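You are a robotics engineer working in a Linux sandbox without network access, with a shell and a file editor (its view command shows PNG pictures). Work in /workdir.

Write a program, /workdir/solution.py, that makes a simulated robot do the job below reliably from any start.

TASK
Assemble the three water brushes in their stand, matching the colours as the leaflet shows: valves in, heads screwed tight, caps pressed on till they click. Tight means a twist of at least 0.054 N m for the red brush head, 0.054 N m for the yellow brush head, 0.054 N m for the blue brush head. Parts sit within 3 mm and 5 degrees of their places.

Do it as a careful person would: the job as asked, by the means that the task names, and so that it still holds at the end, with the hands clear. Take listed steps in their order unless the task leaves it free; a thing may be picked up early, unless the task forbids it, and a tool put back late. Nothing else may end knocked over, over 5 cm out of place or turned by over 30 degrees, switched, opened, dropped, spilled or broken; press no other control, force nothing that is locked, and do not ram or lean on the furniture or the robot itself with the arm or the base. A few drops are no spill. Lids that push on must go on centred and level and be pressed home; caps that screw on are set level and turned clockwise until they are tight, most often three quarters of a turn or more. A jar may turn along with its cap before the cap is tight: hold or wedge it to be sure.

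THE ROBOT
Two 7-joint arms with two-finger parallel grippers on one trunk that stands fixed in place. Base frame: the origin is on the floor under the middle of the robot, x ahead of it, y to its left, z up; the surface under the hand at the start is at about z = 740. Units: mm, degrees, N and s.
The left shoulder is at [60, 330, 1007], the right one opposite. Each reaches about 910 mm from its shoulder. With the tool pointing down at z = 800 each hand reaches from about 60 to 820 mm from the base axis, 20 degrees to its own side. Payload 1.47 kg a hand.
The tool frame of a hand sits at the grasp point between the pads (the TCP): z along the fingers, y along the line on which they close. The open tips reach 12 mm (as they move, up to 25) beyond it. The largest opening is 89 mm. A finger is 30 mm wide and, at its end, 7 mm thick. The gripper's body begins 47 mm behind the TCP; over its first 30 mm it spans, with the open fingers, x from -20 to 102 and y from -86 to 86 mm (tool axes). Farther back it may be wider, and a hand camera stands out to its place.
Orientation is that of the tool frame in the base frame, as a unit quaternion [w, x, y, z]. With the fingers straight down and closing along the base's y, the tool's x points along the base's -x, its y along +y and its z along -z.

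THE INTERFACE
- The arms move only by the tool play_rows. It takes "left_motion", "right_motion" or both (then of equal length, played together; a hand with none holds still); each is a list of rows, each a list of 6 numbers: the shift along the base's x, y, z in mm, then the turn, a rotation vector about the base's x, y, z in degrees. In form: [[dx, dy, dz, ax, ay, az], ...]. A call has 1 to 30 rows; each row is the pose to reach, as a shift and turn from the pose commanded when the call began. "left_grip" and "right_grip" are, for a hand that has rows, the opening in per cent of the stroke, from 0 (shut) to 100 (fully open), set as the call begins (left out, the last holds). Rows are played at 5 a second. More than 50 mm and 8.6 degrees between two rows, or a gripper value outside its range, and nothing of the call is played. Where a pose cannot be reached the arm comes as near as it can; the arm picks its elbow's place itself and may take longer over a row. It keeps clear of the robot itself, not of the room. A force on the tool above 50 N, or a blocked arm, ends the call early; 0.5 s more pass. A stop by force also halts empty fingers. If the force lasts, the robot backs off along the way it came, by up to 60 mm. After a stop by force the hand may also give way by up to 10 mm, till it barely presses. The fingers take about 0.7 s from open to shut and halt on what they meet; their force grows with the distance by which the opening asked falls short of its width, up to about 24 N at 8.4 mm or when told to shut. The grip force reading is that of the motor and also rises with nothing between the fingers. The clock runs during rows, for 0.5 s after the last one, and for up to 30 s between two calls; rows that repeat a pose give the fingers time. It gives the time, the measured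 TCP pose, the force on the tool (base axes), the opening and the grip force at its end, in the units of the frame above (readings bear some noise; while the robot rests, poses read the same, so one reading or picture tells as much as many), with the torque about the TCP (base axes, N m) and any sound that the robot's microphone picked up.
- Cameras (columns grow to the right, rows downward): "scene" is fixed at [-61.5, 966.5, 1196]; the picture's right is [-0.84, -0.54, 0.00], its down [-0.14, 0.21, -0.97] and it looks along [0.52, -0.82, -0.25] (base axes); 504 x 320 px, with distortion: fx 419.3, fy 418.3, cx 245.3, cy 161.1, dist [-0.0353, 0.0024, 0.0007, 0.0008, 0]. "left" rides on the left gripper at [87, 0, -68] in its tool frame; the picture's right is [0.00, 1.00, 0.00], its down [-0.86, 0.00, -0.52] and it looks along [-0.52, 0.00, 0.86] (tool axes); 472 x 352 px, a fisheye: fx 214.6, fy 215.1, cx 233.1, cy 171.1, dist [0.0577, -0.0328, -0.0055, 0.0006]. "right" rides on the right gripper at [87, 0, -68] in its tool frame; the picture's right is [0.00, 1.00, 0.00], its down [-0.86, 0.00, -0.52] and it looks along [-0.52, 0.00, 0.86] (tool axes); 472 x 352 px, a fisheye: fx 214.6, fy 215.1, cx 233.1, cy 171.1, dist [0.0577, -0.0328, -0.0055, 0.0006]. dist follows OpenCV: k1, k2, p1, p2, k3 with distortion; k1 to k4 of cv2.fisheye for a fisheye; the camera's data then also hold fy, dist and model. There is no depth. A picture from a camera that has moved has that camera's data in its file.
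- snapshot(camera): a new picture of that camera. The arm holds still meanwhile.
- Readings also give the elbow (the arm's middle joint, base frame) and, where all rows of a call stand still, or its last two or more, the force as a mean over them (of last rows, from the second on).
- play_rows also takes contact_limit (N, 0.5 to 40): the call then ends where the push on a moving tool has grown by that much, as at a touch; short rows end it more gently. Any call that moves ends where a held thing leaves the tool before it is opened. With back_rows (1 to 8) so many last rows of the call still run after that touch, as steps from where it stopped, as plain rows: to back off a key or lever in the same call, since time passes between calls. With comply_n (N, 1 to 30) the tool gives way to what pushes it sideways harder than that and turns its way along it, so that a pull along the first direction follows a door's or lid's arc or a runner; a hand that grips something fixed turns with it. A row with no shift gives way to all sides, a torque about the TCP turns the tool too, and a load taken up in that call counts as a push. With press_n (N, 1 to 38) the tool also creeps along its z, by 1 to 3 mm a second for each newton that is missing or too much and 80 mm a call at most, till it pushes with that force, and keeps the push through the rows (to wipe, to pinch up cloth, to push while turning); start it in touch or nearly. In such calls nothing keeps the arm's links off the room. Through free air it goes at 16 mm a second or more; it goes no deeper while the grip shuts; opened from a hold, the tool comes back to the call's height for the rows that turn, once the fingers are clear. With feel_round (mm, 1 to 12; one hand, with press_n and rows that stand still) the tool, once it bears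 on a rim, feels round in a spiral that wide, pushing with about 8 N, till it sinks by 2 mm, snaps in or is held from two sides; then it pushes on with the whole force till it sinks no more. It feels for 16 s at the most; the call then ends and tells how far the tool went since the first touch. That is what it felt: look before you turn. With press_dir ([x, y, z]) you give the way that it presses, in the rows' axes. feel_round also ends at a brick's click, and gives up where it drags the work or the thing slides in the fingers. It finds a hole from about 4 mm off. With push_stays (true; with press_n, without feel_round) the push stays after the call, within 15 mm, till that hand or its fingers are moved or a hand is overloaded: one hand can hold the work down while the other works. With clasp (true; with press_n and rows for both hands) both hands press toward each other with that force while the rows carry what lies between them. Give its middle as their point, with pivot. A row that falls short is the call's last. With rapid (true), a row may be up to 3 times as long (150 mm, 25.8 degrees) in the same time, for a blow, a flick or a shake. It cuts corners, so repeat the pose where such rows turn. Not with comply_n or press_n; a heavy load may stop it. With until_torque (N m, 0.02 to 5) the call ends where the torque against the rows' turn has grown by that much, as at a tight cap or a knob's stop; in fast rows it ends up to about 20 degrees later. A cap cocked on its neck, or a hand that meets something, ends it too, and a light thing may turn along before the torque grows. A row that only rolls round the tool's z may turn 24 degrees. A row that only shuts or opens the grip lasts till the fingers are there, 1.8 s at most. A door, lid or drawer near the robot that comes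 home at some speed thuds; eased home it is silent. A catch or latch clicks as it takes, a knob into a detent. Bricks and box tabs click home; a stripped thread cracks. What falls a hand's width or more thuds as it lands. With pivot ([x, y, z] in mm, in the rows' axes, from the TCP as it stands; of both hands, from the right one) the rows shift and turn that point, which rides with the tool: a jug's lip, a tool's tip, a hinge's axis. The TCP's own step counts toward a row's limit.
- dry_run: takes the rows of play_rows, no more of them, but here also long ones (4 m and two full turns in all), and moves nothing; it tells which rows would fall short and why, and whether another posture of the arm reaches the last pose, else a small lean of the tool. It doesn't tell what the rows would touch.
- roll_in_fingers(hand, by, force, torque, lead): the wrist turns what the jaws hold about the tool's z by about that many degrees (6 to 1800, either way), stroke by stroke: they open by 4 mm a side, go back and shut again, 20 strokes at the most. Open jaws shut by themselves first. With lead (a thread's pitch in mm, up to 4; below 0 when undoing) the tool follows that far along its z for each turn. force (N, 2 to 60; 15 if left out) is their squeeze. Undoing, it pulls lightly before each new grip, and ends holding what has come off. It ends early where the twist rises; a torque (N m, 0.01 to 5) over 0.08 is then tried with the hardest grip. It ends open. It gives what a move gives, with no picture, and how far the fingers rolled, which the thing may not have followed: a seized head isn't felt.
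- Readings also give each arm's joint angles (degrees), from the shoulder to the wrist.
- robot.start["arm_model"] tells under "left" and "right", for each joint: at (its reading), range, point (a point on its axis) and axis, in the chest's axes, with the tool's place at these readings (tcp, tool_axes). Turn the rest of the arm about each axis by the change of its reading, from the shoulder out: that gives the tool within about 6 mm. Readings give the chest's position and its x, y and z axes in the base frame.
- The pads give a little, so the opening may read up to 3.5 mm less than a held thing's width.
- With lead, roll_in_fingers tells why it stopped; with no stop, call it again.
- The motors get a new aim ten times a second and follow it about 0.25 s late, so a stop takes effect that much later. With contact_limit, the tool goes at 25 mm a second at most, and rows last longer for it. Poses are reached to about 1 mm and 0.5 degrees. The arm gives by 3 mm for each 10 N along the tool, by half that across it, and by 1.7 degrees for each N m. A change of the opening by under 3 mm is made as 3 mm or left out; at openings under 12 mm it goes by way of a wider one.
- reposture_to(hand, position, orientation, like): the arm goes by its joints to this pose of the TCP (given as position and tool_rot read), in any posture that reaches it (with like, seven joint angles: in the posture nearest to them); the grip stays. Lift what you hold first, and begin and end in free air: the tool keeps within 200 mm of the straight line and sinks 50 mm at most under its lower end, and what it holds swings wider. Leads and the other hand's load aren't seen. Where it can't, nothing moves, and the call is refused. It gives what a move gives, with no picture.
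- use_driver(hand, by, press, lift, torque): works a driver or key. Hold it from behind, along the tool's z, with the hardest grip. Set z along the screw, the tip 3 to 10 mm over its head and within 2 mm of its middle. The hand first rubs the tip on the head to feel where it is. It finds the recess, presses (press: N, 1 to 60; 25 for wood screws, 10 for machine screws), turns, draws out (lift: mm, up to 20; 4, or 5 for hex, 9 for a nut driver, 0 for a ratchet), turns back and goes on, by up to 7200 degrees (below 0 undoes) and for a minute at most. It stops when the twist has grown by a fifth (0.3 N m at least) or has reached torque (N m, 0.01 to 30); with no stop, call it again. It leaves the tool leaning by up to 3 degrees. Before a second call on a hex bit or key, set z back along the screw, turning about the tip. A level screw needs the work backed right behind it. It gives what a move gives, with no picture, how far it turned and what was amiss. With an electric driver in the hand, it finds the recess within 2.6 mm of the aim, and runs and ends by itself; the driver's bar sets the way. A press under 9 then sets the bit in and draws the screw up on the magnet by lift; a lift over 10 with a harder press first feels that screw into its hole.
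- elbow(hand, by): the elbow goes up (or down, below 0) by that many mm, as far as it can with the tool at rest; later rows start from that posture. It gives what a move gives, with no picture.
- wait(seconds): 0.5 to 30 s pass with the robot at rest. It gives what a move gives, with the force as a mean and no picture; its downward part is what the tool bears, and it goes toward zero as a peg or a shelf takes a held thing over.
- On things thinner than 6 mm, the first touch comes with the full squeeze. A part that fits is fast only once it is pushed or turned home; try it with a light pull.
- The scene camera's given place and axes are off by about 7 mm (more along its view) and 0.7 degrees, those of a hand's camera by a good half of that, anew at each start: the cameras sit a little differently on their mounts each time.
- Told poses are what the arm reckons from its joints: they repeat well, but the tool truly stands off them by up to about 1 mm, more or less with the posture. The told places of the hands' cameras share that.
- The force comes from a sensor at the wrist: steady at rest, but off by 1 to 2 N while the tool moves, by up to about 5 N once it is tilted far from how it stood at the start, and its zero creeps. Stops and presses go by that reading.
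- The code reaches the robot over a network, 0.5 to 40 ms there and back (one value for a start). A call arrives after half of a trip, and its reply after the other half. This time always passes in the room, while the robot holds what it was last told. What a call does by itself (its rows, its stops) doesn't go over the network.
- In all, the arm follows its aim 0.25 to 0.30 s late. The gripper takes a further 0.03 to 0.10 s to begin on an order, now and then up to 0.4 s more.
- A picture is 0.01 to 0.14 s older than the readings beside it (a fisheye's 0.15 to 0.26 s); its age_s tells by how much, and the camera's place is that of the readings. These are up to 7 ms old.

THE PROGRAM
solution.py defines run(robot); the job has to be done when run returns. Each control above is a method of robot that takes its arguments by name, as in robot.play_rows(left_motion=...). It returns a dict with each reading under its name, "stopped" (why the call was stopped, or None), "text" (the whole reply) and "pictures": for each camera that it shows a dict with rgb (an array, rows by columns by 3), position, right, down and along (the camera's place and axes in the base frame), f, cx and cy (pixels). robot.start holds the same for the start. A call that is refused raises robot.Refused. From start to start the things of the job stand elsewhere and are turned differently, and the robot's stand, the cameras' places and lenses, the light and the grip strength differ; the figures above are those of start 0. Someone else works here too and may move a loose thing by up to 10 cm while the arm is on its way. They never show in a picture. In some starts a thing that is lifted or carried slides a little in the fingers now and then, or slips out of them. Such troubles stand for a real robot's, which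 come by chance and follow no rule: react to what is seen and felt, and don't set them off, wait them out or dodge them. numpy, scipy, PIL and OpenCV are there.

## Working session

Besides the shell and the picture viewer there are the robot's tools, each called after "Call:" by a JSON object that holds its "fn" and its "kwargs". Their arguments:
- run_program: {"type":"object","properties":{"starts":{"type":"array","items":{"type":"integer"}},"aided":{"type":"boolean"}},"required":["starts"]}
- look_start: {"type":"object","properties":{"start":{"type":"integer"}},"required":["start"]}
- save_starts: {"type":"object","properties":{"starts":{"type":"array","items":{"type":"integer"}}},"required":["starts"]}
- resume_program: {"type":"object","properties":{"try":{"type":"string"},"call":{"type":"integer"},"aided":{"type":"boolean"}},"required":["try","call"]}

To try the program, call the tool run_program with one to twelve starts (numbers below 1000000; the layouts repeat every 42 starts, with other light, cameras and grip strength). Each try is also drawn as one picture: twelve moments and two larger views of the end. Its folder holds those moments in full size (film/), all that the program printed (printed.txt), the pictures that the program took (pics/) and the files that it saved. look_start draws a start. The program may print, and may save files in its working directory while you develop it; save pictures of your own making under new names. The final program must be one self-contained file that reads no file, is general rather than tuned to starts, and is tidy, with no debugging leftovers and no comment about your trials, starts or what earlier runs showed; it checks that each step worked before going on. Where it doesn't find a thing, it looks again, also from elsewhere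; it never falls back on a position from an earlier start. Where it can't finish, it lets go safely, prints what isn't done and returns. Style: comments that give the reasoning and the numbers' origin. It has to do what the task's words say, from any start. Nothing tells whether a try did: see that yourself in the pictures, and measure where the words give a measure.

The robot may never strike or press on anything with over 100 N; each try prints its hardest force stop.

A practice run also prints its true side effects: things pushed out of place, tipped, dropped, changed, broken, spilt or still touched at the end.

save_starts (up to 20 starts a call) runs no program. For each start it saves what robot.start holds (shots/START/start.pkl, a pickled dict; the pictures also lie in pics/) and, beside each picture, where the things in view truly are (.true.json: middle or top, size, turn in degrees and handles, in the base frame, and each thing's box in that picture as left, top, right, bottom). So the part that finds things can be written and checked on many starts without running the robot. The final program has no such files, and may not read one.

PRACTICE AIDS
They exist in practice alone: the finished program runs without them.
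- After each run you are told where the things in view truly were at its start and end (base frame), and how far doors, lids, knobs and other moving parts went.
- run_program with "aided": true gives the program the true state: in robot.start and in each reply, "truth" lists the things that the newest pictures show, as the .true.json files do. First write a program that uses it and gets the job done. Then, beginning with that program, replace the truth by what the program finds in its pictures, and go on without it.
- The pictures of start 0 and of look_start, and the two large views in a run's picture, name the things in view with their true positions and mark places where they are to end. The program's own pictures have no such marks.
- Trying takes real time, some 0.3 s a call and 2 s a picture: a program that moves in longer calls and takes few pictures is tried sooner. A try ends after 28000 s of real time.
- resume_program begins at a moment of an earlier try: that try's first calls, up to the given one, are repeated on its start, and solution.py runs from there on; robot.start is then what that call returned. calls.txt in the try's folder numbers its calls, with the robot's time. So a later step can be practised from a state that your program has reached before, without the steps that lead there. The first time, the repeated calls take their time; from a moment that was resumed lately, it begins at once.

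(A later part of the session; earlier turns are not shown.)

Call:
{"fn": "run_program", "kwargs": {"starts": [176,186,8,18,134,144], "aided": true}}

```text
start 176: the program ran to its end; ended at 654 s after 383 calls; force stops 0; side effects: none; picture: runs/041_start176/film.png
truly, at the start (base frame, mm): water brush stand middle [549.0, -52.0, 758.0], turned -166.0 degrees; red water brush barrel middle [603.0, 173.0, 768.0], turned -98.0 degrees; flow valve middle [758.0, 237.0, 746.0], turned 63.0 degrees; yellow water brush barrel middle [620.0, 295.0, 768.0], turned -98.0 degrees; blue water brush barrel middle [612.0, 234.0, 768.0], turned -98.0 degrees; flow valve middle [680.0, 186.0, 760.0], turned 88.0 degrees; red brush head middle [654.0, -326.0, 759.0], turned 18.0 degrees; red brush cap middle [727.0, -288.0, 759.0], turned -83.0 degrees; yellow brush head middle [619.0, -316.0, 759.0], turned 103.0 degrees; yellow brush cap middle [759.0, -161.0, 750.0], turned -8.0 degrees; blue brush head middle [697.0, -170.0, 759.0], turned -154.0 degrees; blue brush cap middle [557.0, -298.0, 759.0], turned 166.0 degrees; water brush parts board middle [630.0, -245.0, 748.0], turned -97.0 degrees
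truly, at the end (base frame, mm): water brush stand middle [549.0, -52.0, 758.0], turned -166.0 degrees; red water brush barrel middle [604.0, -42.0, 799.0], turned -166.0 degrees; flow valve middle [495.0, -69.0, 851.0], turned 46.0 degrees; yellow water brush barrel middle [549.0, -56.0, 799.0], turned -166.0 degrees; flow valve middle [549.0, -56.0, 851.0], turned -105.0 degrees; blue water brush barrel middle [495.0, -70.0, 799.0], turned -166.0 degrees; flow valve middle [604.0, -42.0, 851.0], turned 72.0 degrees; red brush head middle [654.0, -326.0, 759.0], turned 18.0 degrees; red brush cap middle [727.0, -288.0, 759.0], turned -83.0 degrees; yellow brush head middle [619.0, -316.0, 759.0], turned 103.0 degrees; yellow brush cap middle [759.0, -161.0, 750.0], turned -8.0 degrees; blue brush head middle [697.0, -170.0, 759.0], turned -154.0 degrees; blue brush cap middle [557.0, -298.0, 759.0], turned 166.0 degrees; red painting shirt middle [562.0, -537.0, 762.0], its own corners (two of the hem, then the upper outer ends) [[542.0, -579.0, 741.0], [577.0, -544.0, 762.0], [496.0, -621.0, 743.0], [637.0, -569.0, 741.0]], the middle of its top edge [484.0, -437.0, 744.0], 24% lying open; water brush parts board middle [630.0, -245.0, 748.0], turned -97.0 degrees
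6 fast; clock 654.2 real 1073 cpu 150

start 186: the program ran to its end; ended at 624 s after 379 calls; force stops 0; side effects: none; picture: runs/041_start186/film.png
truly, at the start (base frame, mm): water brush stand middle [574.0, -113.0, 758.0], turned -16.0 degrees; red water brush barrel middle [609.0, 66.0, 768.0], turned -92.0 degrees; flow valve middle [772.0, 74.0, 750.0], turned 123.0 degrees; yellow water brush barrel middle [614.0, 190.0, 768.0], turned -92.0 degrees; flow valve middle [526.0, 190.0, 746.0], turned -86.0 degrees; blue water brush barrel middle [611.0, 128.0, 768.0], turned -92.0 degrees; flow valve middle [738.0, 274.0, 746.0], turned -41.0 degrees; red brush head middle [809.0, -312.0, 750.0], turned -172.0 degrees; red brush cap middle [720.0, -272.0, 759.0], turned -46.0 degrees; yellow brush head middle [617.0, -268.0, 759.0], turned -37.0 degrees; yellow brush cap middle [661.0, -317.0, 759.0], turned -79.0 degrees; blue brush head middle [535.0, -415.0, 759.0], turned -78.0 degrees; blue brush cap middle [563.0, -245.0, 759.0], turned -127.0 degrees; water brush parts board middle [640.0, 127.0, 751.0], turned -92.0 degrees; water brush parts board middle [635.0, -330.0, 748.0], turned -90.0 degrees
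truly, at the end (base frame, mm): water brush stand middle [574.0, -113.0, 758.0], turned -16.0 degrees; red water brush barrel middle [521.0, -93.0, 799.0], turned 164.0 degrees; flow valve middle [629.0, -125.0, 851.0], turned 135.0 degrees; yellow water brush barrel middle [575.0, -109.0, 799.0], turned 164.0 degrees; flow valve middle [575.0, -109.0, 851.0], turned 133.0 degrees; blue water brush barrel middle [629.0, -125.0, 799.0], turned 164.0 degrees; flow valve middle [522.0, -93.0, 851.0], turned 31.0 degrees; red brush head middle [809.0, -312.0, 750.0], turned -172.0 degrees; red brush cap middle [720.0, -272.0, 759.0], turned -46.0 degrees; yellow brush head middle [617.0, -268.0, 759.0], turned -37.0 degrees; yellow brush cap middle [661.0, -317.0, 759.0], turned -79.0 degrees; blue brush head middle [535.0, -415.0, 759.0], turned -78.0 degrees; blue brush cap middle [563.0, -245.0, 759.0], turned -127.0 degrees; red painting shirt middle [562.0, -637.0, 762.0], its own corners (two of the hem, then the upper outer ends) [[542.0, -679.0, 741.0], [577.0, -644.0, 762.0], [496.0, -721.0, 743.0], [637.0, -669.0, 741.0]], the middle of its top edge [484.0, -537.0, 744.0], 24% lying open; water brush parts board middle [635.0, -330.0, 748.0], turned -90.0 degrees
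6 fast; clock 624.1 real 941 cpu 115

start 8: the program ran to its end; ended at 581 s after 345 calls; force stops 0; side effects: none; picture: runs/041_start8/film.png
truly, at the start (base frame, mm): water brush stand middle [549.0, -52.0, 758.0], turned -166.0 degrees; red water brush barrel middle [603.0, 173.0, 768.0], turned -98.0 degrees; yellow water brush barrel middle [620.0, 295.0, 768.0], turned -98.0 degrees; blue water brush barrel middle [612.0, 234.0, 768.0], turned -98.0 degrees; flow valve middle [680.0, 186.0, 760.0], turned 88.0 degrees; red brush head middle [654.0, -326.0, 759.0], turned 18.0 degrees; red brush cap middle [727.0, -288.0, 759.0], turned -83.0 degrees; yellow brush head middle [619.0, -316.0, 759.0], turned 103.0 degrees; yellow brush cap middle [759.0, -161.0, 750.0], turned -8.0 degrees; blue brush head middle [697.0, -170.0, 759.0], turned -154.0 degrees; blue brush cap middle [557.0, -298.0, 759.0], turned 166.0 degrees; water brush parts board middle [640.0, 230.0, 751.0], turned -98.0 degrees; water brush parts board middle [630.0, -245.0, 748.0], turned -97.0 degrees; red painting shirt middle [562.0, -537.0, 762.0], its own corners (two of the hem, then the upper outer ends) [[542.0, -579.0, 741.0], [577.0, -544.0, 762.0], [496.0, -621.0, 743.0], [637.0, -569.0, 741.0]], the middle of its top edge [484.0, -437.0, 744.0], 24% lying open
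truly, at the end (base frame, mm): water brush stand middle [549.0, -52.0, 758.0], turned -166.0 degrees; red water brush barrel middle [604.0, -42.0, 799.0], turned -167.0 degrees; flow valve middle [550.0, -56.0, 851.0], turned -16.0 degrees; yellow water brush barrel middle [550.0, -56.0, 799.0], turned -166.0 degrees; flow valve middle [496.0, -69.0, 851.0], turned -104.0 degrees; blue water brush barrel middle [496.0, -69.0, 799.0], turned -166.0 degrees; flow valve middle [604.0, -42.0, 851.0], turned 73.0 degrees; red brush head middle [654.0, -326.0, 759.0], turned 18.0 degrees; red brush cap middle [727.0, -288.0, 759.0], turned -83.0 degrees; yellow brush head middle [619.0, -316.0, 759.0], turned 103.0 degrees; yellow brush cap middle [759.0, -161.0, 750.0], turned -8.0 degrees; blue brush head middle [697.0, -170.0, 759.0], turned -154.0 degrees; blue brush cap middle [557.0, -298.0, 759.0], turned 166.0 degrees; red painting shirt middle [562.0, -537.0, 762.0], its own corners (two of the hem, then the upper outer ends) [[542.0, -579.0, 741.0], [577.0, -544.0, 762.0], [496.0, -621.0, 743.0], [637.0, -569.0, 741.0]], the middle of its top edge [484.0, -437.0, 744.0], 24% lying open; water brush parts board middle [630.0, -245.0, 748.0], turned -97.0 degrees
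6 fast; clock 581.2 real 916 cpu 116

start 18: the program ran to its end; ended at 624 s after 382 calls; force stops 0; side effects: none; picture: runs/041_start18/film.png
truly, at the start (base frame, mm): water brush stand middle [574.0, -113.0, 758.0], turned -16.0 degrees; red water brush barrel middle [609.0, 66.0, 768.0], turned -92.0 degrees; flow valve middle [772.0, 74.0, 750.0], turned 123.0 degrees; yellow water brush barrel middle [614.0, 190.0, 768.0], turned -92.0 degrees; flow valve middle [526.0, 190.0, 746.0], turned -86.0 degrees; blue water brush barrel middle [611.0, 128.0, 768.0], turned -92.0 degrees; red brush head middle [809.0, -312.0, 750.0], turned -172.0 degrees; red brush cap middle [720.0, -272.0, 759.0], turned -46.0 degrees; yellow brush head middle [617.0, -268.0, 759.0], turned -37.0 degrees; yellow brush cap middle [661.0, -317.0, 759.0], turned -79.0 degrees; blue brush head middle [535.0, -415.0, 759.0], turned -78.0 degrees; blue brush cap middle [563.0, -245.0, 759.0], turned -127.0 degrees; water brush parts board middle [640.0, 127.0, 751.0], turned -92.0 degrees; water brush parts board middle [635.0, -330.0, 748.0], turned -90.0 degrees
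truly, at the end (base frame, mm): water brush stand middle [574.0, -113.0, 758.0], turned -16.0 degrees; red water brush barrel middle [521.0, -94.0, 799.0], turned 163.0 degrees; flow valve middle [629.0, -125.0, 851.0], turned 134.0 degrees; yellow water brush barrel middle [575.0, -109.0, 799.0], turned 164.0 degrees; flow valve middle [575.0, -109.0, 851.0], turned 133.0 degrees; blue water brush barrel middle [629.0, -125.0, 799.0], turned 164.0 degrees; flow valve middle [521.0, -94.0, 851.0], turned 27.0 degrees; red brush head middle [809.0, -312.0, 750.0], turned -172.0 degrees; red brush cap middle [720.0, -272.0, 759.0], turned -46.0 degrees; yellow brush head middle [617.0, -268.0, 759.0], turned -37.0 degrees; yellow brush cap middle [661.0, -317.0, 759.0], turned -79.0 degrees; blue brush head middle [535.0, -415.0, 759.0], turned -78.0 degrees; blue brush cap middle [563.0, -245.0, 759.0], turned -127.0 degrees; red painting shirt middle [562.0, -637.0, 762.0], its own corners (two of the hem, then the upper outer ends) [[542.0, -679.0, 741.0], [577.0, -644.0, 762.0], [496.0, -721.0, 743.0], [637.0, -669.0, 741.0]], the middle of its top edge [484.0, -537.0, 744.0], 24% lying open; water brush parts board middle [635.0, -330.0, 748.0], turned -90.0 degrees
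6 fast; clock 624.3 real 952 cpu 116

start 134: the program ran to its end; ended at 588 s after 342 calls; force stops 0; side effects: none; picture: runs/041_start134/film.png
truly, at the start (base frame, mm): water brush stand middle [549.0, -52.0, 758.0], turned -166.0 degrees; red water brush barrel middle [603.0, 173.0, 768.0], turned -98.0 degrees; yellow water brush barrel middle [620.0, 295.0, 768.0], turned -98.0 degrees; blue water brush barrel middle [612.0, 234.0, 768.0], turned -98.0 degrees; flow valve middle [680.0, 186.0, 760.0], turned 88.0 degrees; red brush head middle [654.0, -326.0, 759.0], turned 18.0 degrees; red brush cap middle [727.0, -288.0, 759.0], turned -83.0 degrees; yellow brush head middle [619.0, -316.0, 759.0], turned 103.0 degrees; yellow brush cap middle [759.0, -161.0, 750.0], turned -8.0 degrees; blue brush head middle [697.0, -170.0, 759.0], turned -154.0 degrees; blue brush cap middle [557.0, -298.0, 759.0], turned 166.0 degrees; water brush parts board middle [630.0, -245.0, 748.0], turned -97.0 degrees; water brush parts board middle [640.0, 230.0, 751.0], turned -98.0 degrees
truly, at the end (base frame, mm): water brush stand middle [549.0, -52.0, 758.0], turned -166.0 degrees; red water brush barrel middle [604.0, -42.0, 799.0], turned -166.0 degrees; flow valve middle [496.0, -70.0, 851.0], turned 43.0 degrees; yellow water brush barrel middle [550.0, -56.0, 799.0], turned -166.0 degrees; flow valve middle [604.0, -42.0, 851.0], turned -84.0 degrees; blue water brush barrel middle [496.0, -70.0, 799.0], turned -166.0 degrees; flow valve middle [550.0, -56.0, 851.0], turned 73.0 degrees; red brush head middle [654.0, -326.0, 759.0], turned 18.0 degrees; red brush cap middle [727.0, -288.0, 759.0], turned -83.0 degrees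; yellow brush head middle [619.0, -316.0, 759.0], turned 103.0 degrees; yellow brush cap middle [759.0, -161.0, 750.0], turned -8.0 degrees; blue brush head middle [697.0, -170.0, 759.0], turned -154.0 degrees; blue brush cap middle [557.0, -298.0, 759.0], turned 166.0 degrees; red painting shirt middle [562.0, -537.0, 762.0], its own corners (two of the hem, then the upper outer ends) [[542.0, -579.0, 741.0], [577.0, -544.0, 762.0], [496.0, -621.0, 743.0], [637.0, -569.0, 741.0]], the middle of its top edge [484.0, -437.0, 744.0], 24% lying open; water brush parts board middle [630.0, -245.0, 748.0], turned -97.0 degrees
6 fast; clock 588.3 real 953 cpu 128

start 144: the program ran to its end; ended at 699 s after 417 calls; force stops 0; side effects: none; picture: runs/041_start144/film.png
truly, at the start (base frame, mm): water brush stand middle [574.0, -113.0, 758.0], turned -16.0 degrees; red water brush barrel middle [609.0, 66.0, 768.0], turned -92.0 degrees; flow valve middle [772.0, 74.0, 750.0], turned 123.0 degrees; yellow water brush barrel middle [614.0, 190.0, 768.0], turned -92.0 degrees; flow valve middle [526.0, 190.0, 746.0], turned -86.0 degrees; blue water brush barrel middle [611.0, 128.0, 768.0], turned -92.0 degrees; flow valve middle [738.0, 274.0, 746.0], turned -41.0 degrees; red brush head middle [809.0, -312.0, 750.0], turned -172.0 degrees; red brush cap middle [720.0, -272.0, 759.0], turned -46.0 degrees; yellow brush head middle [617.0, -268.0, 759.0], turned -37.0 degrees; yellow brush cap middle [661.0, -317.0, 759.0], turned -79.0 degrees; blue brush head middle [535.0, -415.0, 759.0], turned -78.0 degrees; blue brush cap middle [563.0, -245.0, 759.0], turned -127.0 degrees; water brush parts board middle [635.0, -330.0, 748.0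], turned -90.0 degrees; water brush parts board middle [640.0, 127.0, 751.0], turned -92.0 degrees; red painting shirt middle [562.0, -637.0, 762.0], its own corners (two of the hem, then the upper outer ends) [[542.0, -679.0, 741.0], [577.0, -644.0, 762.0], [496.0, -721.0, 743.0], [637.0, -669.0, 741.0]], the middle of its top edge [484.0, -537.0, 744.0], 24% lying open
truly, at the end (base frame, mm): water brush stand middle [574.0, -113.0, 758.0], turned -16.0 degrees; red water brush barrel middle [521.0, -93.0, 799.0], turned 163.0 degrees; flow valve middle [629.0, -125.0, 851.0], turned 146.0 degrees; yellow water brush barrel middle [575.0, -109.0, 799.0], turned 164.0 degrees; flow valve middle [575.0, -109.0, 851.0], turned 136.0 degrees; blue water brush barrel middle [629.0, -125.0, 799.0], turned 164.0 degrees; flow valve middle [521.0, -93.0, 851.0], turned 29.0 degrees; red brush head middle [809.0, -312.0, 750.0], turned -172.0 degrees; red brush cap middle [720.0, -272.0, 759.0], turned -46.0 degrees; yellow brush head middle [617.0, -268.0, 759.0], turned -37.0 degrees; yellow brush cap middle [661.0, -317.0, 759.0], turned -79.0 degrees; blue brush head middle [535.0, -415.0, 759.0], turned -78.0 degrees; blue brush cap middle [563.0, -245.0, 759.0], turned -127.0 degrees; red painting shirt middle [562.0, -637.0, 762.0], its own corners (two of the hem, then the upper outer ends) [[542.0, -679.0, 741.0], [577.0, -644.0, 762.0], [496.0, -721.0, 743.0], [637.0, -669.0, 741.0]], the middle of its top edge [484.0, -537.0, 744.0], 24% lying open; water brush parts board middle [635.0, -330.0, 748.0], turned -90.0 degrees
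6 fast; clock 699.2 real 1113 cpu 134
```

```bash
cd /workdir; python tools/sum.py 041; for s in 176 8 134 186 144; do echo == $s; grep -n "PICK valve\|picked\|shut\|examined valve\|LAY" runs/041_start$s/trace.txt | grep -A3 "valve" | cut -c1-170 | head -24; done
```

```text
8: 420 LAY; 568 Not done: red head, yellow head, blue head, red cap, yellow cap, blue ; 568 END 581.2 real 916 cpu 116
18: 430 LAY x2; 609 Not done: red head, yellow head, blue head, red cap, yellow cap, blue ; 609 END 624.3 real 952 cpu 116
134: 501 LAY; 574 Not done: red head, yellow head, blue head, red cap, yellow cap, blue ; 574 END 588.3 real 953 cpu 128
144: 434 LAY; 524 SHOVE x2; 617 LAY; 685 Not done: red head, yellow head, blue head, red cap, yellow cap, blue ; 685 END 699.2 real 1113 cpu 134
176: 278 SLIP; 286 yellow barrel isn't between fingers; 567 LAY; 640 Not done: red head, yellow head, blue head, red cap, yellow cap, blue ; 640 END 654.2 real 1073 cpu 150
186: 428 LAY x2; 610 Not done: red head, yellow head, blue head, red cap, yellow cap, blue ; 610 END 624.1 real 941 cpu 115
== 176
126:   examined valve [679.8 185.5 762.2] [0. 0. 1.] err [-0.2 -0.5  0.2] tilt 0/0
127:PICK valve left t=414.6 pitch 0 side 1 tip [ 3. 11.] open 20.4 merit 1.10 tilt 0
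130:     shut 11.6
131:   picked w 11.6
154:   examined valve [729.  193.2 761.8] [ 0. -0.  1.] err [-0.   0.2 -0.2] tilt 0/0
155:PICK valve left t=474.2 pitch 45 side 1 tip [-9. 22.] open 20.4 merit 0.37 tilt 45
158:     shut 11.6
159:   picked w 11.6
182:   examined valve [759.5 236.2 746.3] [ 0.9  -0.44  0.  ] err [-0.3  0.   0.3] tilt 90/90
183:PICK valve left t=542.0 pitch 135 side 1 tip [ 6. 25.] open 20.4 merit 0.37 tilt 45
186:     shut 11.6
187:   picked w 11.6
188:LAY valve t=567.8
193:   examined valve [420.1 200.3 746.1] [-1.   -0.01 -0.  ] err [0.1 0.3 0.1] tilt 90/90
194:PICK valve left t=589.2 pitch 90 side 1 tip [-3. 26.] open 20.4 merit 0.98 tilt 0
197:     shut 11.6
198:   picked w 11.6
== 8
103:   examined valve [679.8 185.6 761.8] [-0.  0.  1.] err [-0.2 -0.4 -0.2] tilt 0/0
104:PICK valve left t=334.6 pitch 0 side 1 tip [ 3. 11.] open 20.4 merit 1.10 tilt 0
107:     shut 11.6
108:   picked w 11.6
131:   examined valve [759.7 236.4 746. ] [ 0.9  -0.45 -0.  ] err [-0.1  0.3 -0. ] tilt 90/90
132:PICK valve left t=399.7 pitch 135 side 1 tip [ 6. 25.] open 20.4 merit 0.34 tilt 45
135:     shut 11.6
136:   picked w 11.6
137:LAY valve t=420.8
142:   examined valve [420.  200.6 745.9] [-1. -0. -0.] err [ 0.   0.6 -0.1] tilt 90/90
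143:PICK valve left t=443.1 pitch 90 side 1 tip [-3. 26.] open 20.4 merit 0.97 tilt 0
146:     shut 12.0
147:   picked w 11.6
170:   examined valve [729.2 193.5 762. ] [0. 0. 1.] err [0.2 0.5 0. ] tilt 0/0
171:PICK valve left t=524.9 pitch 45 side 1 tip [-9. 22.] open 20.4 merit 0.38 tilt 45
174:     shut 12.0
175:   picked w 12.0
== 134
105:   examined valve [729.8 194.1 762.5] [ 0. -0.  1.] err [0.8 1.1 0.5] tilt 0/0
106:PICK valve left t=358.7 pitch 45 side 1 tip [-9. 22.] open 20.4 merit 0.41 tilt 45
109:     shut 12.0
110:   picked w 12.0
133:   examined valve [680.3 186.2 762.4] [-0.  0.  1.] err [0.3 0.2 0.4] tilt 0/0
134:PICK valve left t=424.0 pitch 0 side 1 tip [ 3. 11.] open 20.4 merit 1.10 tilt 0
137:     shut 11.5
138:   picked w 11.5
161:   examined valve [760.2 236.9 745.8] [ 0.9  -0.43 -0.  ] err [ 0.3  0.8 -0.2] tilt 90/90
162:PICK valve left t=482.9 pitch 135 side 1 tip [ 6.75 26.  ] open 20.4 merit 0.34 tilt 45
165:     shut 11.5
166:   picked w 11.5
167:LAY valve t=501.9
172:   examined valve [420.4 200.5 745.3] [-1.   -0.02 -0.  ] err [ 0.4  0.5 -0.7] tilt 90/90
173:PICK valve left t=524.7 pitch 90 side 1 tip [-3. 26.] open 20.4 merit 0.93 tilt 0
176:     shut 11.5
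177:   picked w 11.5
== 186
105:   examined valve [736.7 272.5 745.6] [-0.66 -0.75 -0.  ] err [ 0.   0.  -0.4] tilt 90/90
106:PICK valve left t=346.8 pitch 90 side 1 tip [-3. 26.] open 20.4 merit 0.95 tilt 0
109:     shut 11.6
110:   picked w 11.6
133:   examined valve [527.7 190.2 746.1] [1.   0.07 0.  ] err [-0.3  0.1  0.1] tilt 90/90
134:PICK valve left t=411.5 pitch 70 side 1 tip [0.75 3.  ] open 20.4 merit 1.09 tilt 20
137:     shut 11.6
138:   picked w 11.6
139:LAY valve t=428.0
144:   examined valve [419.8 200.2 745.9] [-1.  0. -0.] err [ 0.8  0.1 -0.1] tilt 90/90
145:PICK valve left t=455.0 pitch 90 side 1 tip [-3. 26.] open 20.4 merit 0.97 tilt 0
148:     shut 11.6
149:   picked w 11.6
172:   examined valve [771.3  75.2 748.1] [-0.72  0.02 -0.69] err [ 0.7  1.1 -0.5] tilt 134/135
173:PICK valve left t=517.8 pitch 80 side -1 tip [-1.5  1. ] open 20.4 merit 1.05 tilt 54
177:     shut 11.6
178:   picked w 11.6
179:LAY valve t=542.0
184:   examined valve [421.  200.5 745.8] [-1. -0. -0.] err [-0.   0.5 -0.2] tilt 90/90
185:PICK valve left t=562.4 pitch 90 side 1 tip [-3. 26.] open 20.4 merit 0.96 tilt 0
188:     shut 11.6
189:   picked w 11.6
== 144
105:   examined valve [736.5 272.6 747.3] [-0.65 -0.76 -0.  ] err [-0.1  0.1  1.3] tilt 90/90
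106:PICK valve left t=351.4 pitch 90 side 1 tip [-3.75 26.  ] open 20.4 merit 0.99 tilt 0
109:     shut 11.6
110:   picked w 11.6
133:   examined valve [527.8 190.2 747.2] [1.   0.07 0.  ] err [-0.2  0.1  1.2] tilt 90/90
134:PICK valve left t=417.4 pitch 70 side 1 tip [0.75 3.  ] open 20.4 merit 1.17 tilt 20
137:     shut 11.6
138:   picked w 11.6
139:LAY valve t=434.0
144:   examined valve [420.5 199.9 747.2] [-1. -0. -0.] err [ 0.5 -0.1  1.2] tilt 90/90
145:PICK valve left t=460.7 pitch 90 side 1 tip [-3.75 26.  ] open 20.4 merit 0.99 tilt 0
148:     shut 11.6
149:   picked w 11.6
172:   examined valve [772.   77.7 748. ] [-0.77 -0.03 -0.64] err [ 1.6  3.8 -0.7] tilt 130/135
179:   examined valve [747.7 116.8 746.8] [-0.45 -0.89 -0.  ] err [-0.4  1.6  0.8] tilt 90/90
186:   examined valve [755.7 147.2 745.4] [-0.7  -0.72  0.  ] err [ 0.1  0.6 -0.6] tilt 90/90
187:PICK valve left t=600.3 pitch 70 side 1 tip [1.5 1. ] open 15.4 merit 0.81 tilt 20
190:     shut 11.6
191:   picked w 11.6
192:LAY valve t=617.7
197:   examined valve [418.3 199.3 746.3] [-1. -0. -0.] err [-0.7  0.3  0.3] tilt 90/90
198:PICK valve left t=639.8 pitch 90 side -1 tip [-3. 26.] open 20.4 merit 0.73 tilt 0
201:     shut 11.6
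202:   picked w 11.6
```

```bash
cd /workdir; cat src/l_put.py src/m_fasten.py
```

```text
# ---------------------------------------------------------------- putting a part in

class StandMoved(Trouble):
    """The stand isn't where it was thought to be."""


class Amiss(Trouble):
    """The top part of a brush is missing or sits wrongly."""

    def __init__(self, what, colour):
        super().__init__(what)
        self.colour = colour


def brush_pieces(world, colour):
    """What shows of a brush as far as it is built, in its barrel's axes."""
    kinds, base = world.built[colour], world.seat("barrel", colour).inverse()
    pieces = Part("barrel", colour, None).pieces()["head" in kinds:]   # a head covers the neck
    if kinds[-1] == "barrel":
        return pieces + [(ring(BORE_RADIUS, LENGTH["barrel"]), "dark")]
    lift = REST["head"] if kinds[-1] == "head" and ("head", colour) not in world.fast else 0
    for kind, shown in {"valve": [("valve", slice(1, 3))], "head": [("head", slice(3))], "cap": [("head", slice(1)), ("cap", slice(1))]}[kinds[-1]]:
        part = Part(kind, colour, base @ world.seat(kind, colour) + Z * lift)
        pieces += [(part.pose(vertices), material) for vertices, material in part.pieces()[shown]]
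    return pieces


def sight_brush(world, colour, views):
    """The pose of a barrel in its socket, where it can lean by 2 degrees. The stand may have crept a little; if
    neither it nor the brush shows where it should, it was moved."""
    stand, stand_support = fit(stand_marks(world), world.stand, views, [3, 3, 0, 0, 0, 2], reach=8, solids=world.brush_solids())
    if stand_support > 0.6:
        world.stand = stand
    barrel = world.seat("barrel", colour)
    if world.built[colour]:
        leaning = [barrel.nudged([0, 0, 0, x, y, 0]) for x, y in grid((0, -1.5, 1.5), (0, -1.5, 1.5))]
        seen, support = best_fit(brush_pieces(world, colour), leaning, views, [0.7, 0.7, 0.5, 1.5, 1.5, 1], SOCKET_DEPTH / 2 * Z,
                                 4.0, world.fixtures() + world.brush_solids(but=colour))
        if support > 0.4:
            return seen
    if stand_support > 0.6:
        return barrel
    raise StandMoved("the stand isn't where it was")


def check_top(world, colour, barrel, view):
    """Before it is covered, the last part put in must show where it belongs. A valve in its seat has an edge along 0.8
    of its outline or more, one that lies across the neck along 0.6; of a clear barrel, far less may show."""
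    kind = world.built[colour][-1] if world.built[colour] else None
    if kind in ("barrel", "valve"):
        pose = barrel + barrel.axis * (world.seat(kind, colour).p[2] - barrel.p[2])
        pieces, solids = Part(kind, colour, pose).pieces()[kind == "valve":], world.fixtures() + world.brush_solids(but=colour)
        if shows(view, pose(outline(pieces, pose, view)[0]), solids).mean() > 0.5 \
                and fit(pieces, pose, [view], [0.7, 0.7, 0.5, 0, 0, 0], reach=2.5, solids=solids)[1] < (0.7 if kind == "valve" else 0.15):
            raise Amiss(f"the {kind} of the {colour} brush doesn't show as it should", colour)


def sight_held(held, view):
    """The part as it sits in the fingers now. It can slide between the pads, mostly toward their tips, and swing
    about their line, no more. A valve's slant may have been misjudged from the first."""
    pivot = held.pose.local(tip_depth(view.opening) * Z)[2] * Z
    guesses = [held.pose + by * Z for by in (0, 2.5, 5, 7.5, 10)]
    if held.kind == "valve":
        guesses += [Pose(held.middle, turn(Y, by)) @ (held.pose - held.middle) for by in (-55, -42, 42, 55)]
    pose, _ = best_fit(held.pieces(), [view.tool @ guess for guess in guesses], [view], [0.1, 1, 1, 2, 0.1, 0], pivot, 4.0, clearly=0.15)
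    return held.at(view.tool.inverse() @ pose)


# Where to try, across the pads and along them. The chamfers catch 1.5 mm; a swing between the pads is hard to see, and
# puts the foot farther off, most of all a long barrel's.
FEELERS = [(0, 0), (0, 1.5), (0, -1.5), (0, 3), (0, -3), (1.5, 0), (-1.5, 0), (0, 4.5), (0, -4.5),
           (1.7, 1.7), (-1.7, -1.7), (-1.7, 1.7), (1.7, -1.7)]


def feel_in(hand, home, kind):
    """Lowers the part by feel. Where it stands on a rim, it is lifted and tried again a little to the side.
    Tells if it went in."""
    depth = ENTRY[kind] - REST[kind]
    height = depth + 3
    for across, along in FEELERS:
        place = home + home.R @ hand.held.pose.R @ [across, along * (1.4 if kind == "barrel" else 1), 0]
        hand.glide(place + Z * height, contact_limit=4)
        stopped = hand.glide(place - 7 * Z, step=1.4, contact_limit=3)
        if not stopped or "blocked" in stopped:   # there is nothing under the part, or something under the arm
            return False
        if 1.5 < hand.pose.p[2] - home.p[2] < depth - 4 and holding(hand):   # it is past the rim, and only rubs
            hand.glide(place - 2 * Z, step=1.4, contact_limit=6)
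        short = hand.pose.p[2] - home.p[2]
        if short < 0.55 * depth or not holding(hand):
            return True
        height = short + 4
        hand.glide(hand.aim + 4 * Z)
    return False


def take_aim(hand, colour, yaw, aside, views):
    """Takes one more picture, and gives the poses for putting the held part in as the pictures now have it."""
    world, kind, planned = hand.cell.world, hand.held.kind, hand.held.pose
    views.append(hand.picture())
    if angle(planned.axis, hand.held.pose.axis) > 15:
        raise Trouble(f"the {hand.held} sits otherwise in the fingers than was planned for")
    barrel = sight_brush(world, colour, views)
    if len(views) == 1:
        check_top(world, colour, barrel, views[0])
    seat = world.seat(kind, colour).nudged([0, 0, 0, 0, 0, yaw])
    seat.p[:2] = barrel(Z * (seat.p[2] + ENTRY[kind] / 2 - barrel.p[2]))[:2]
    return approach(hand.held, seat, aside)


def put(hand, colour):
    """Carries the held part to its place in that colour's socket, sets it in and lets go."""
    world, kind, views = hand.cell.world, hand.held.kind, []
    found = plan_put(hand, hand.held, colour)
    if found is None:
        raise Trouble(f"the {hand.name} hand can't put the {hand.held} in as it holds it")
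    joints, yaw, aside = found
    hand.go(joints, approach(hand.held, world.seat(kind, colour).nudged([0, 0, 0, 0, 0, yaw]), aside)[0])
    check_hold(hand)
    _, risen, over, _ = take_aim(hand, colour, yaw, aside, views)
    if (hand.glide(risen, contact_limit=5) or hand.glide(over, contact_limit=5)) and holding(hand):
        hand.glide(risen + 20 * Z)
        raise StandMoved(f"the {hand.held} met something on its way over the stand")
    _, _, over, home = take_aim(hand, colour, yaw, aside, views)
    # A part that slips out here may well drop in; pressing or screwing it will tell.
    if holding(hand) and not feel_in(hand, home, kind) and holding(hand):
        hand.glide(over + 10 * Z)
        raise Trouble(f"the {hand.held} doesn't go in")
    hand.grip(WIDTH[kind] + 12)
    hand.held = None
    world.built[colour].append(kind)
    hand.glide(hand.aim + (-25 * home.axis * [1, 1, 0] + 12 * Z), step=10.0)
    hand.glide(over + (-45 * home.axis + 25 * Z))


# ---------------------------------------------------------------- making a part fast

ABOVE = STAND_TOP + 205   # the fingertips are then 40 mm over a finished brush
TWIST = 0.13   # N m: tight is 0.054; the reading has 0.01 of noise, and the thread's own drag is as much
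PUSHES = {"barrel": (6, 14), "valve": (6,), "cap": (14, 22, 30)}   # N, tried in turn: push fits take 6 to 30
# How far the fingers lean outward over a brush, how they are rolled for that, and how far they then turn to either side.
# Upright they reach 680 mm from the shoulder, and a lean adds 4 mm a degree. Rolled and leaning by 16 degrees, the shut
# tips have a long, level edge straight under the TCP; a corner would catch in a barrel's mouth.
PRESSING = [(0, 0, 0), (16, 90, 0), (16, -90, 0)]
SCREWING = [(0, 0, 110), (15, 0, 60), (25, 0, 45)]


def get_over(hand, colour, low, opening, stances):
    """Brings a hand, the given one if it can, over a brush and takes a look at that. Returns the hand, the pose that
    has its tips at the height low, and how far it has room to turn from there both ways."""
    world = hand.cell.world
    solids, balls = world.solids(skip_brush=colour), np.vstack([finger_balls(opening), palm_balls(opening)])
    for (lean, roll, sweep), hand in itertools.product(stances, (hand, hand.other)):
        at = np.array([*world.socket(colour).p[:2], low + tip_depth(opening) / np.cos(np.radians(lean))])
        options = []
        for yaw in range(-120, 121, 15):
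            pose = Pose(at, turn(Y, -lean) @ frame(-Z, heading(roll))).spun(yaw - heading_of(at - hand.arm.points[0]))
            high = pose + Z * (ABOVE - at[2])
            if all(map(hand.arm.may_reach, (high, pose.spun(-sweep), pose.spun(sweep)))):
                room = min(clearance(placed(balls, pose.spun(by)), solids) for by in np.arange(-sweep, sweep + 1, 5))
                if room >= 2:
                    options.append((abs(yaw) - 5 * min(room, 15) + hand.cell.whim(60), pose, high))
        for _, pose, high in sorted(options, key=lambda option: option[0]):
            hand.other.park()
            found = postures_along(hand, [high, pose], opening, solids)
            if found and abs(found[1][6]) + sweep < 140:
                hand.grip(opening)
                hand.go(found[1], high)
                sight_brush(world, colour, [hand.picture()])
                return hand, Pose([*world.socket(colour).p[:2], at[2]], pose.R), sweep
    raise Trouble(f"no hand can get over the {colour} brush")


def press(hand, kind, colour):
    """Feels with the shut fingertips that a part is there at its height, and pushes it home: a cap till it clicks."""
    cell, world = hand.cell, hand.cell.world
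    hand, home, _ = get_over(hand, colour, world.seat(kind, colour).p[2] + LENGTH[kind], 0, PRESSING)
    try:
        for force in PUSHES[kind]:
            if not (hand.glide(home + 12 * Z, contact_limit=3) or hand.glide(home - 7 * Z, step=1.4, contact_limit=2)):
                world.built[colour].pop()
                raise Gone(f"there is no {kind} in the {colour} brush")
            # Far out, the arm gives by 1.5 mm for each newton, and leaning fingers swing outward as it does; aiming
            # inward keeps the push straight. A limit holds for one call only, so this must fit in its 30 rows.
            deep = home - (7 + 1.5 * force) * (Z + home.axis * [0.85, 0.85, 0])
            hand.glide(deep, step=max(np.linalg.norm(hand.aim.p - deep.p) / 29, 1), contact_limit=force)
            if hand.pose.p[2] < home.p[2] - 4:
                raise Trouble(f"the fingers don't bear on the {kind} of the {colour} brush")
            down = hand.pose.p[2] < home.p[2] + 4
            if kind == "cap" and cell.clicks and not down:
                raise Trouble(f"the {colour} brush stands too tall")
            if down and (cell.clicks or kind != "cap"):
                return
        if down:   # it may be fast all the same, and pulling at it would lift the whole brush
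            raise Trouble(f"the {colour} cap doesn't click")
        raise Amiss(f"the {kind} of the {colour} brush doesn't go home", colour)
    finally:
        hand.glide(home + Z * (ABOVE - home.p[2]))


def screw(hand, colour):
    """Turns a head down in strokes, some three turns in all, till the twist stays high with the wrist at rest."""
    world, opening = hand.cell.world, WIDTH["head"] + 12
    hand, middle, sweep = get_over(hand, colour, world.seat("head", colour).p[2] + 10, opening, SCREWING)
    try:
        if hand.glide(middle, contact_limit=3):
            raise Trouble(f"the fingers don't get round the {colour} head")
        for _ in range(1100 // sweep):
            hand.spin(middle, -sweep)
            hand.grip(0)
            if hand.opening < WIDTH["head"] - 3.5:
                world.built[colour].pop()
                raise Gone(f"there is no head on the {colour} brush")
            at_rest = hand.read("torque")[2]
            # The thread's start jolts the wrist too. Only on its seat does the twist keep growing, by 0.012 N m a degree.
            if hand.spin(middle, sweep - 10, 12.0, until_torque=0.05):
                stop = -turn_between(middle.R, hand.pose.R)[2]
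                for more in range(3, 31, 3):
                    hand.spin(middle, stop + more)
                    if hand.read("torque")[2] - at_rest >= TWIST:
                        return
            hand.grip(opening)
        raise Amiss(f"the {colour} head doesn't get tight", colour)
    finally:
        hand.grip(opening)
        hand.glide(hand.aim + Z * (ABOVE - hand.aim.p[2]))


def take_out(hand, colour):
    """Lifts a valve, head or cap that hasn't gone home off its brush, however it sits there. The tips keep over what
    it should have gone into."""
    world, kind = hand.cell.world, hand.cell.world.built[colour][-1]
    seat = world.seat(kind, colour)
    hand, at, _ = get_over(hand, colour, seat.p[2] + BEARING[kind][0] + (2.5 if kind == "valve" else 14), WIDTH[kind] + 22,
                           [(0, 0, 0), (15, 0, 0)])
    hand.glide(at, contact_limit=3)
    hand.grip(0)
    world.fast.discard((world.built[colour].pop(), colour))
    hand.held = Part(kind, None if kind == "valve" else colour, hand.pose.inverse() @ seat)
    hand.glide(at + Z * (ABOVE - at.p[2]), step=10.0)
```

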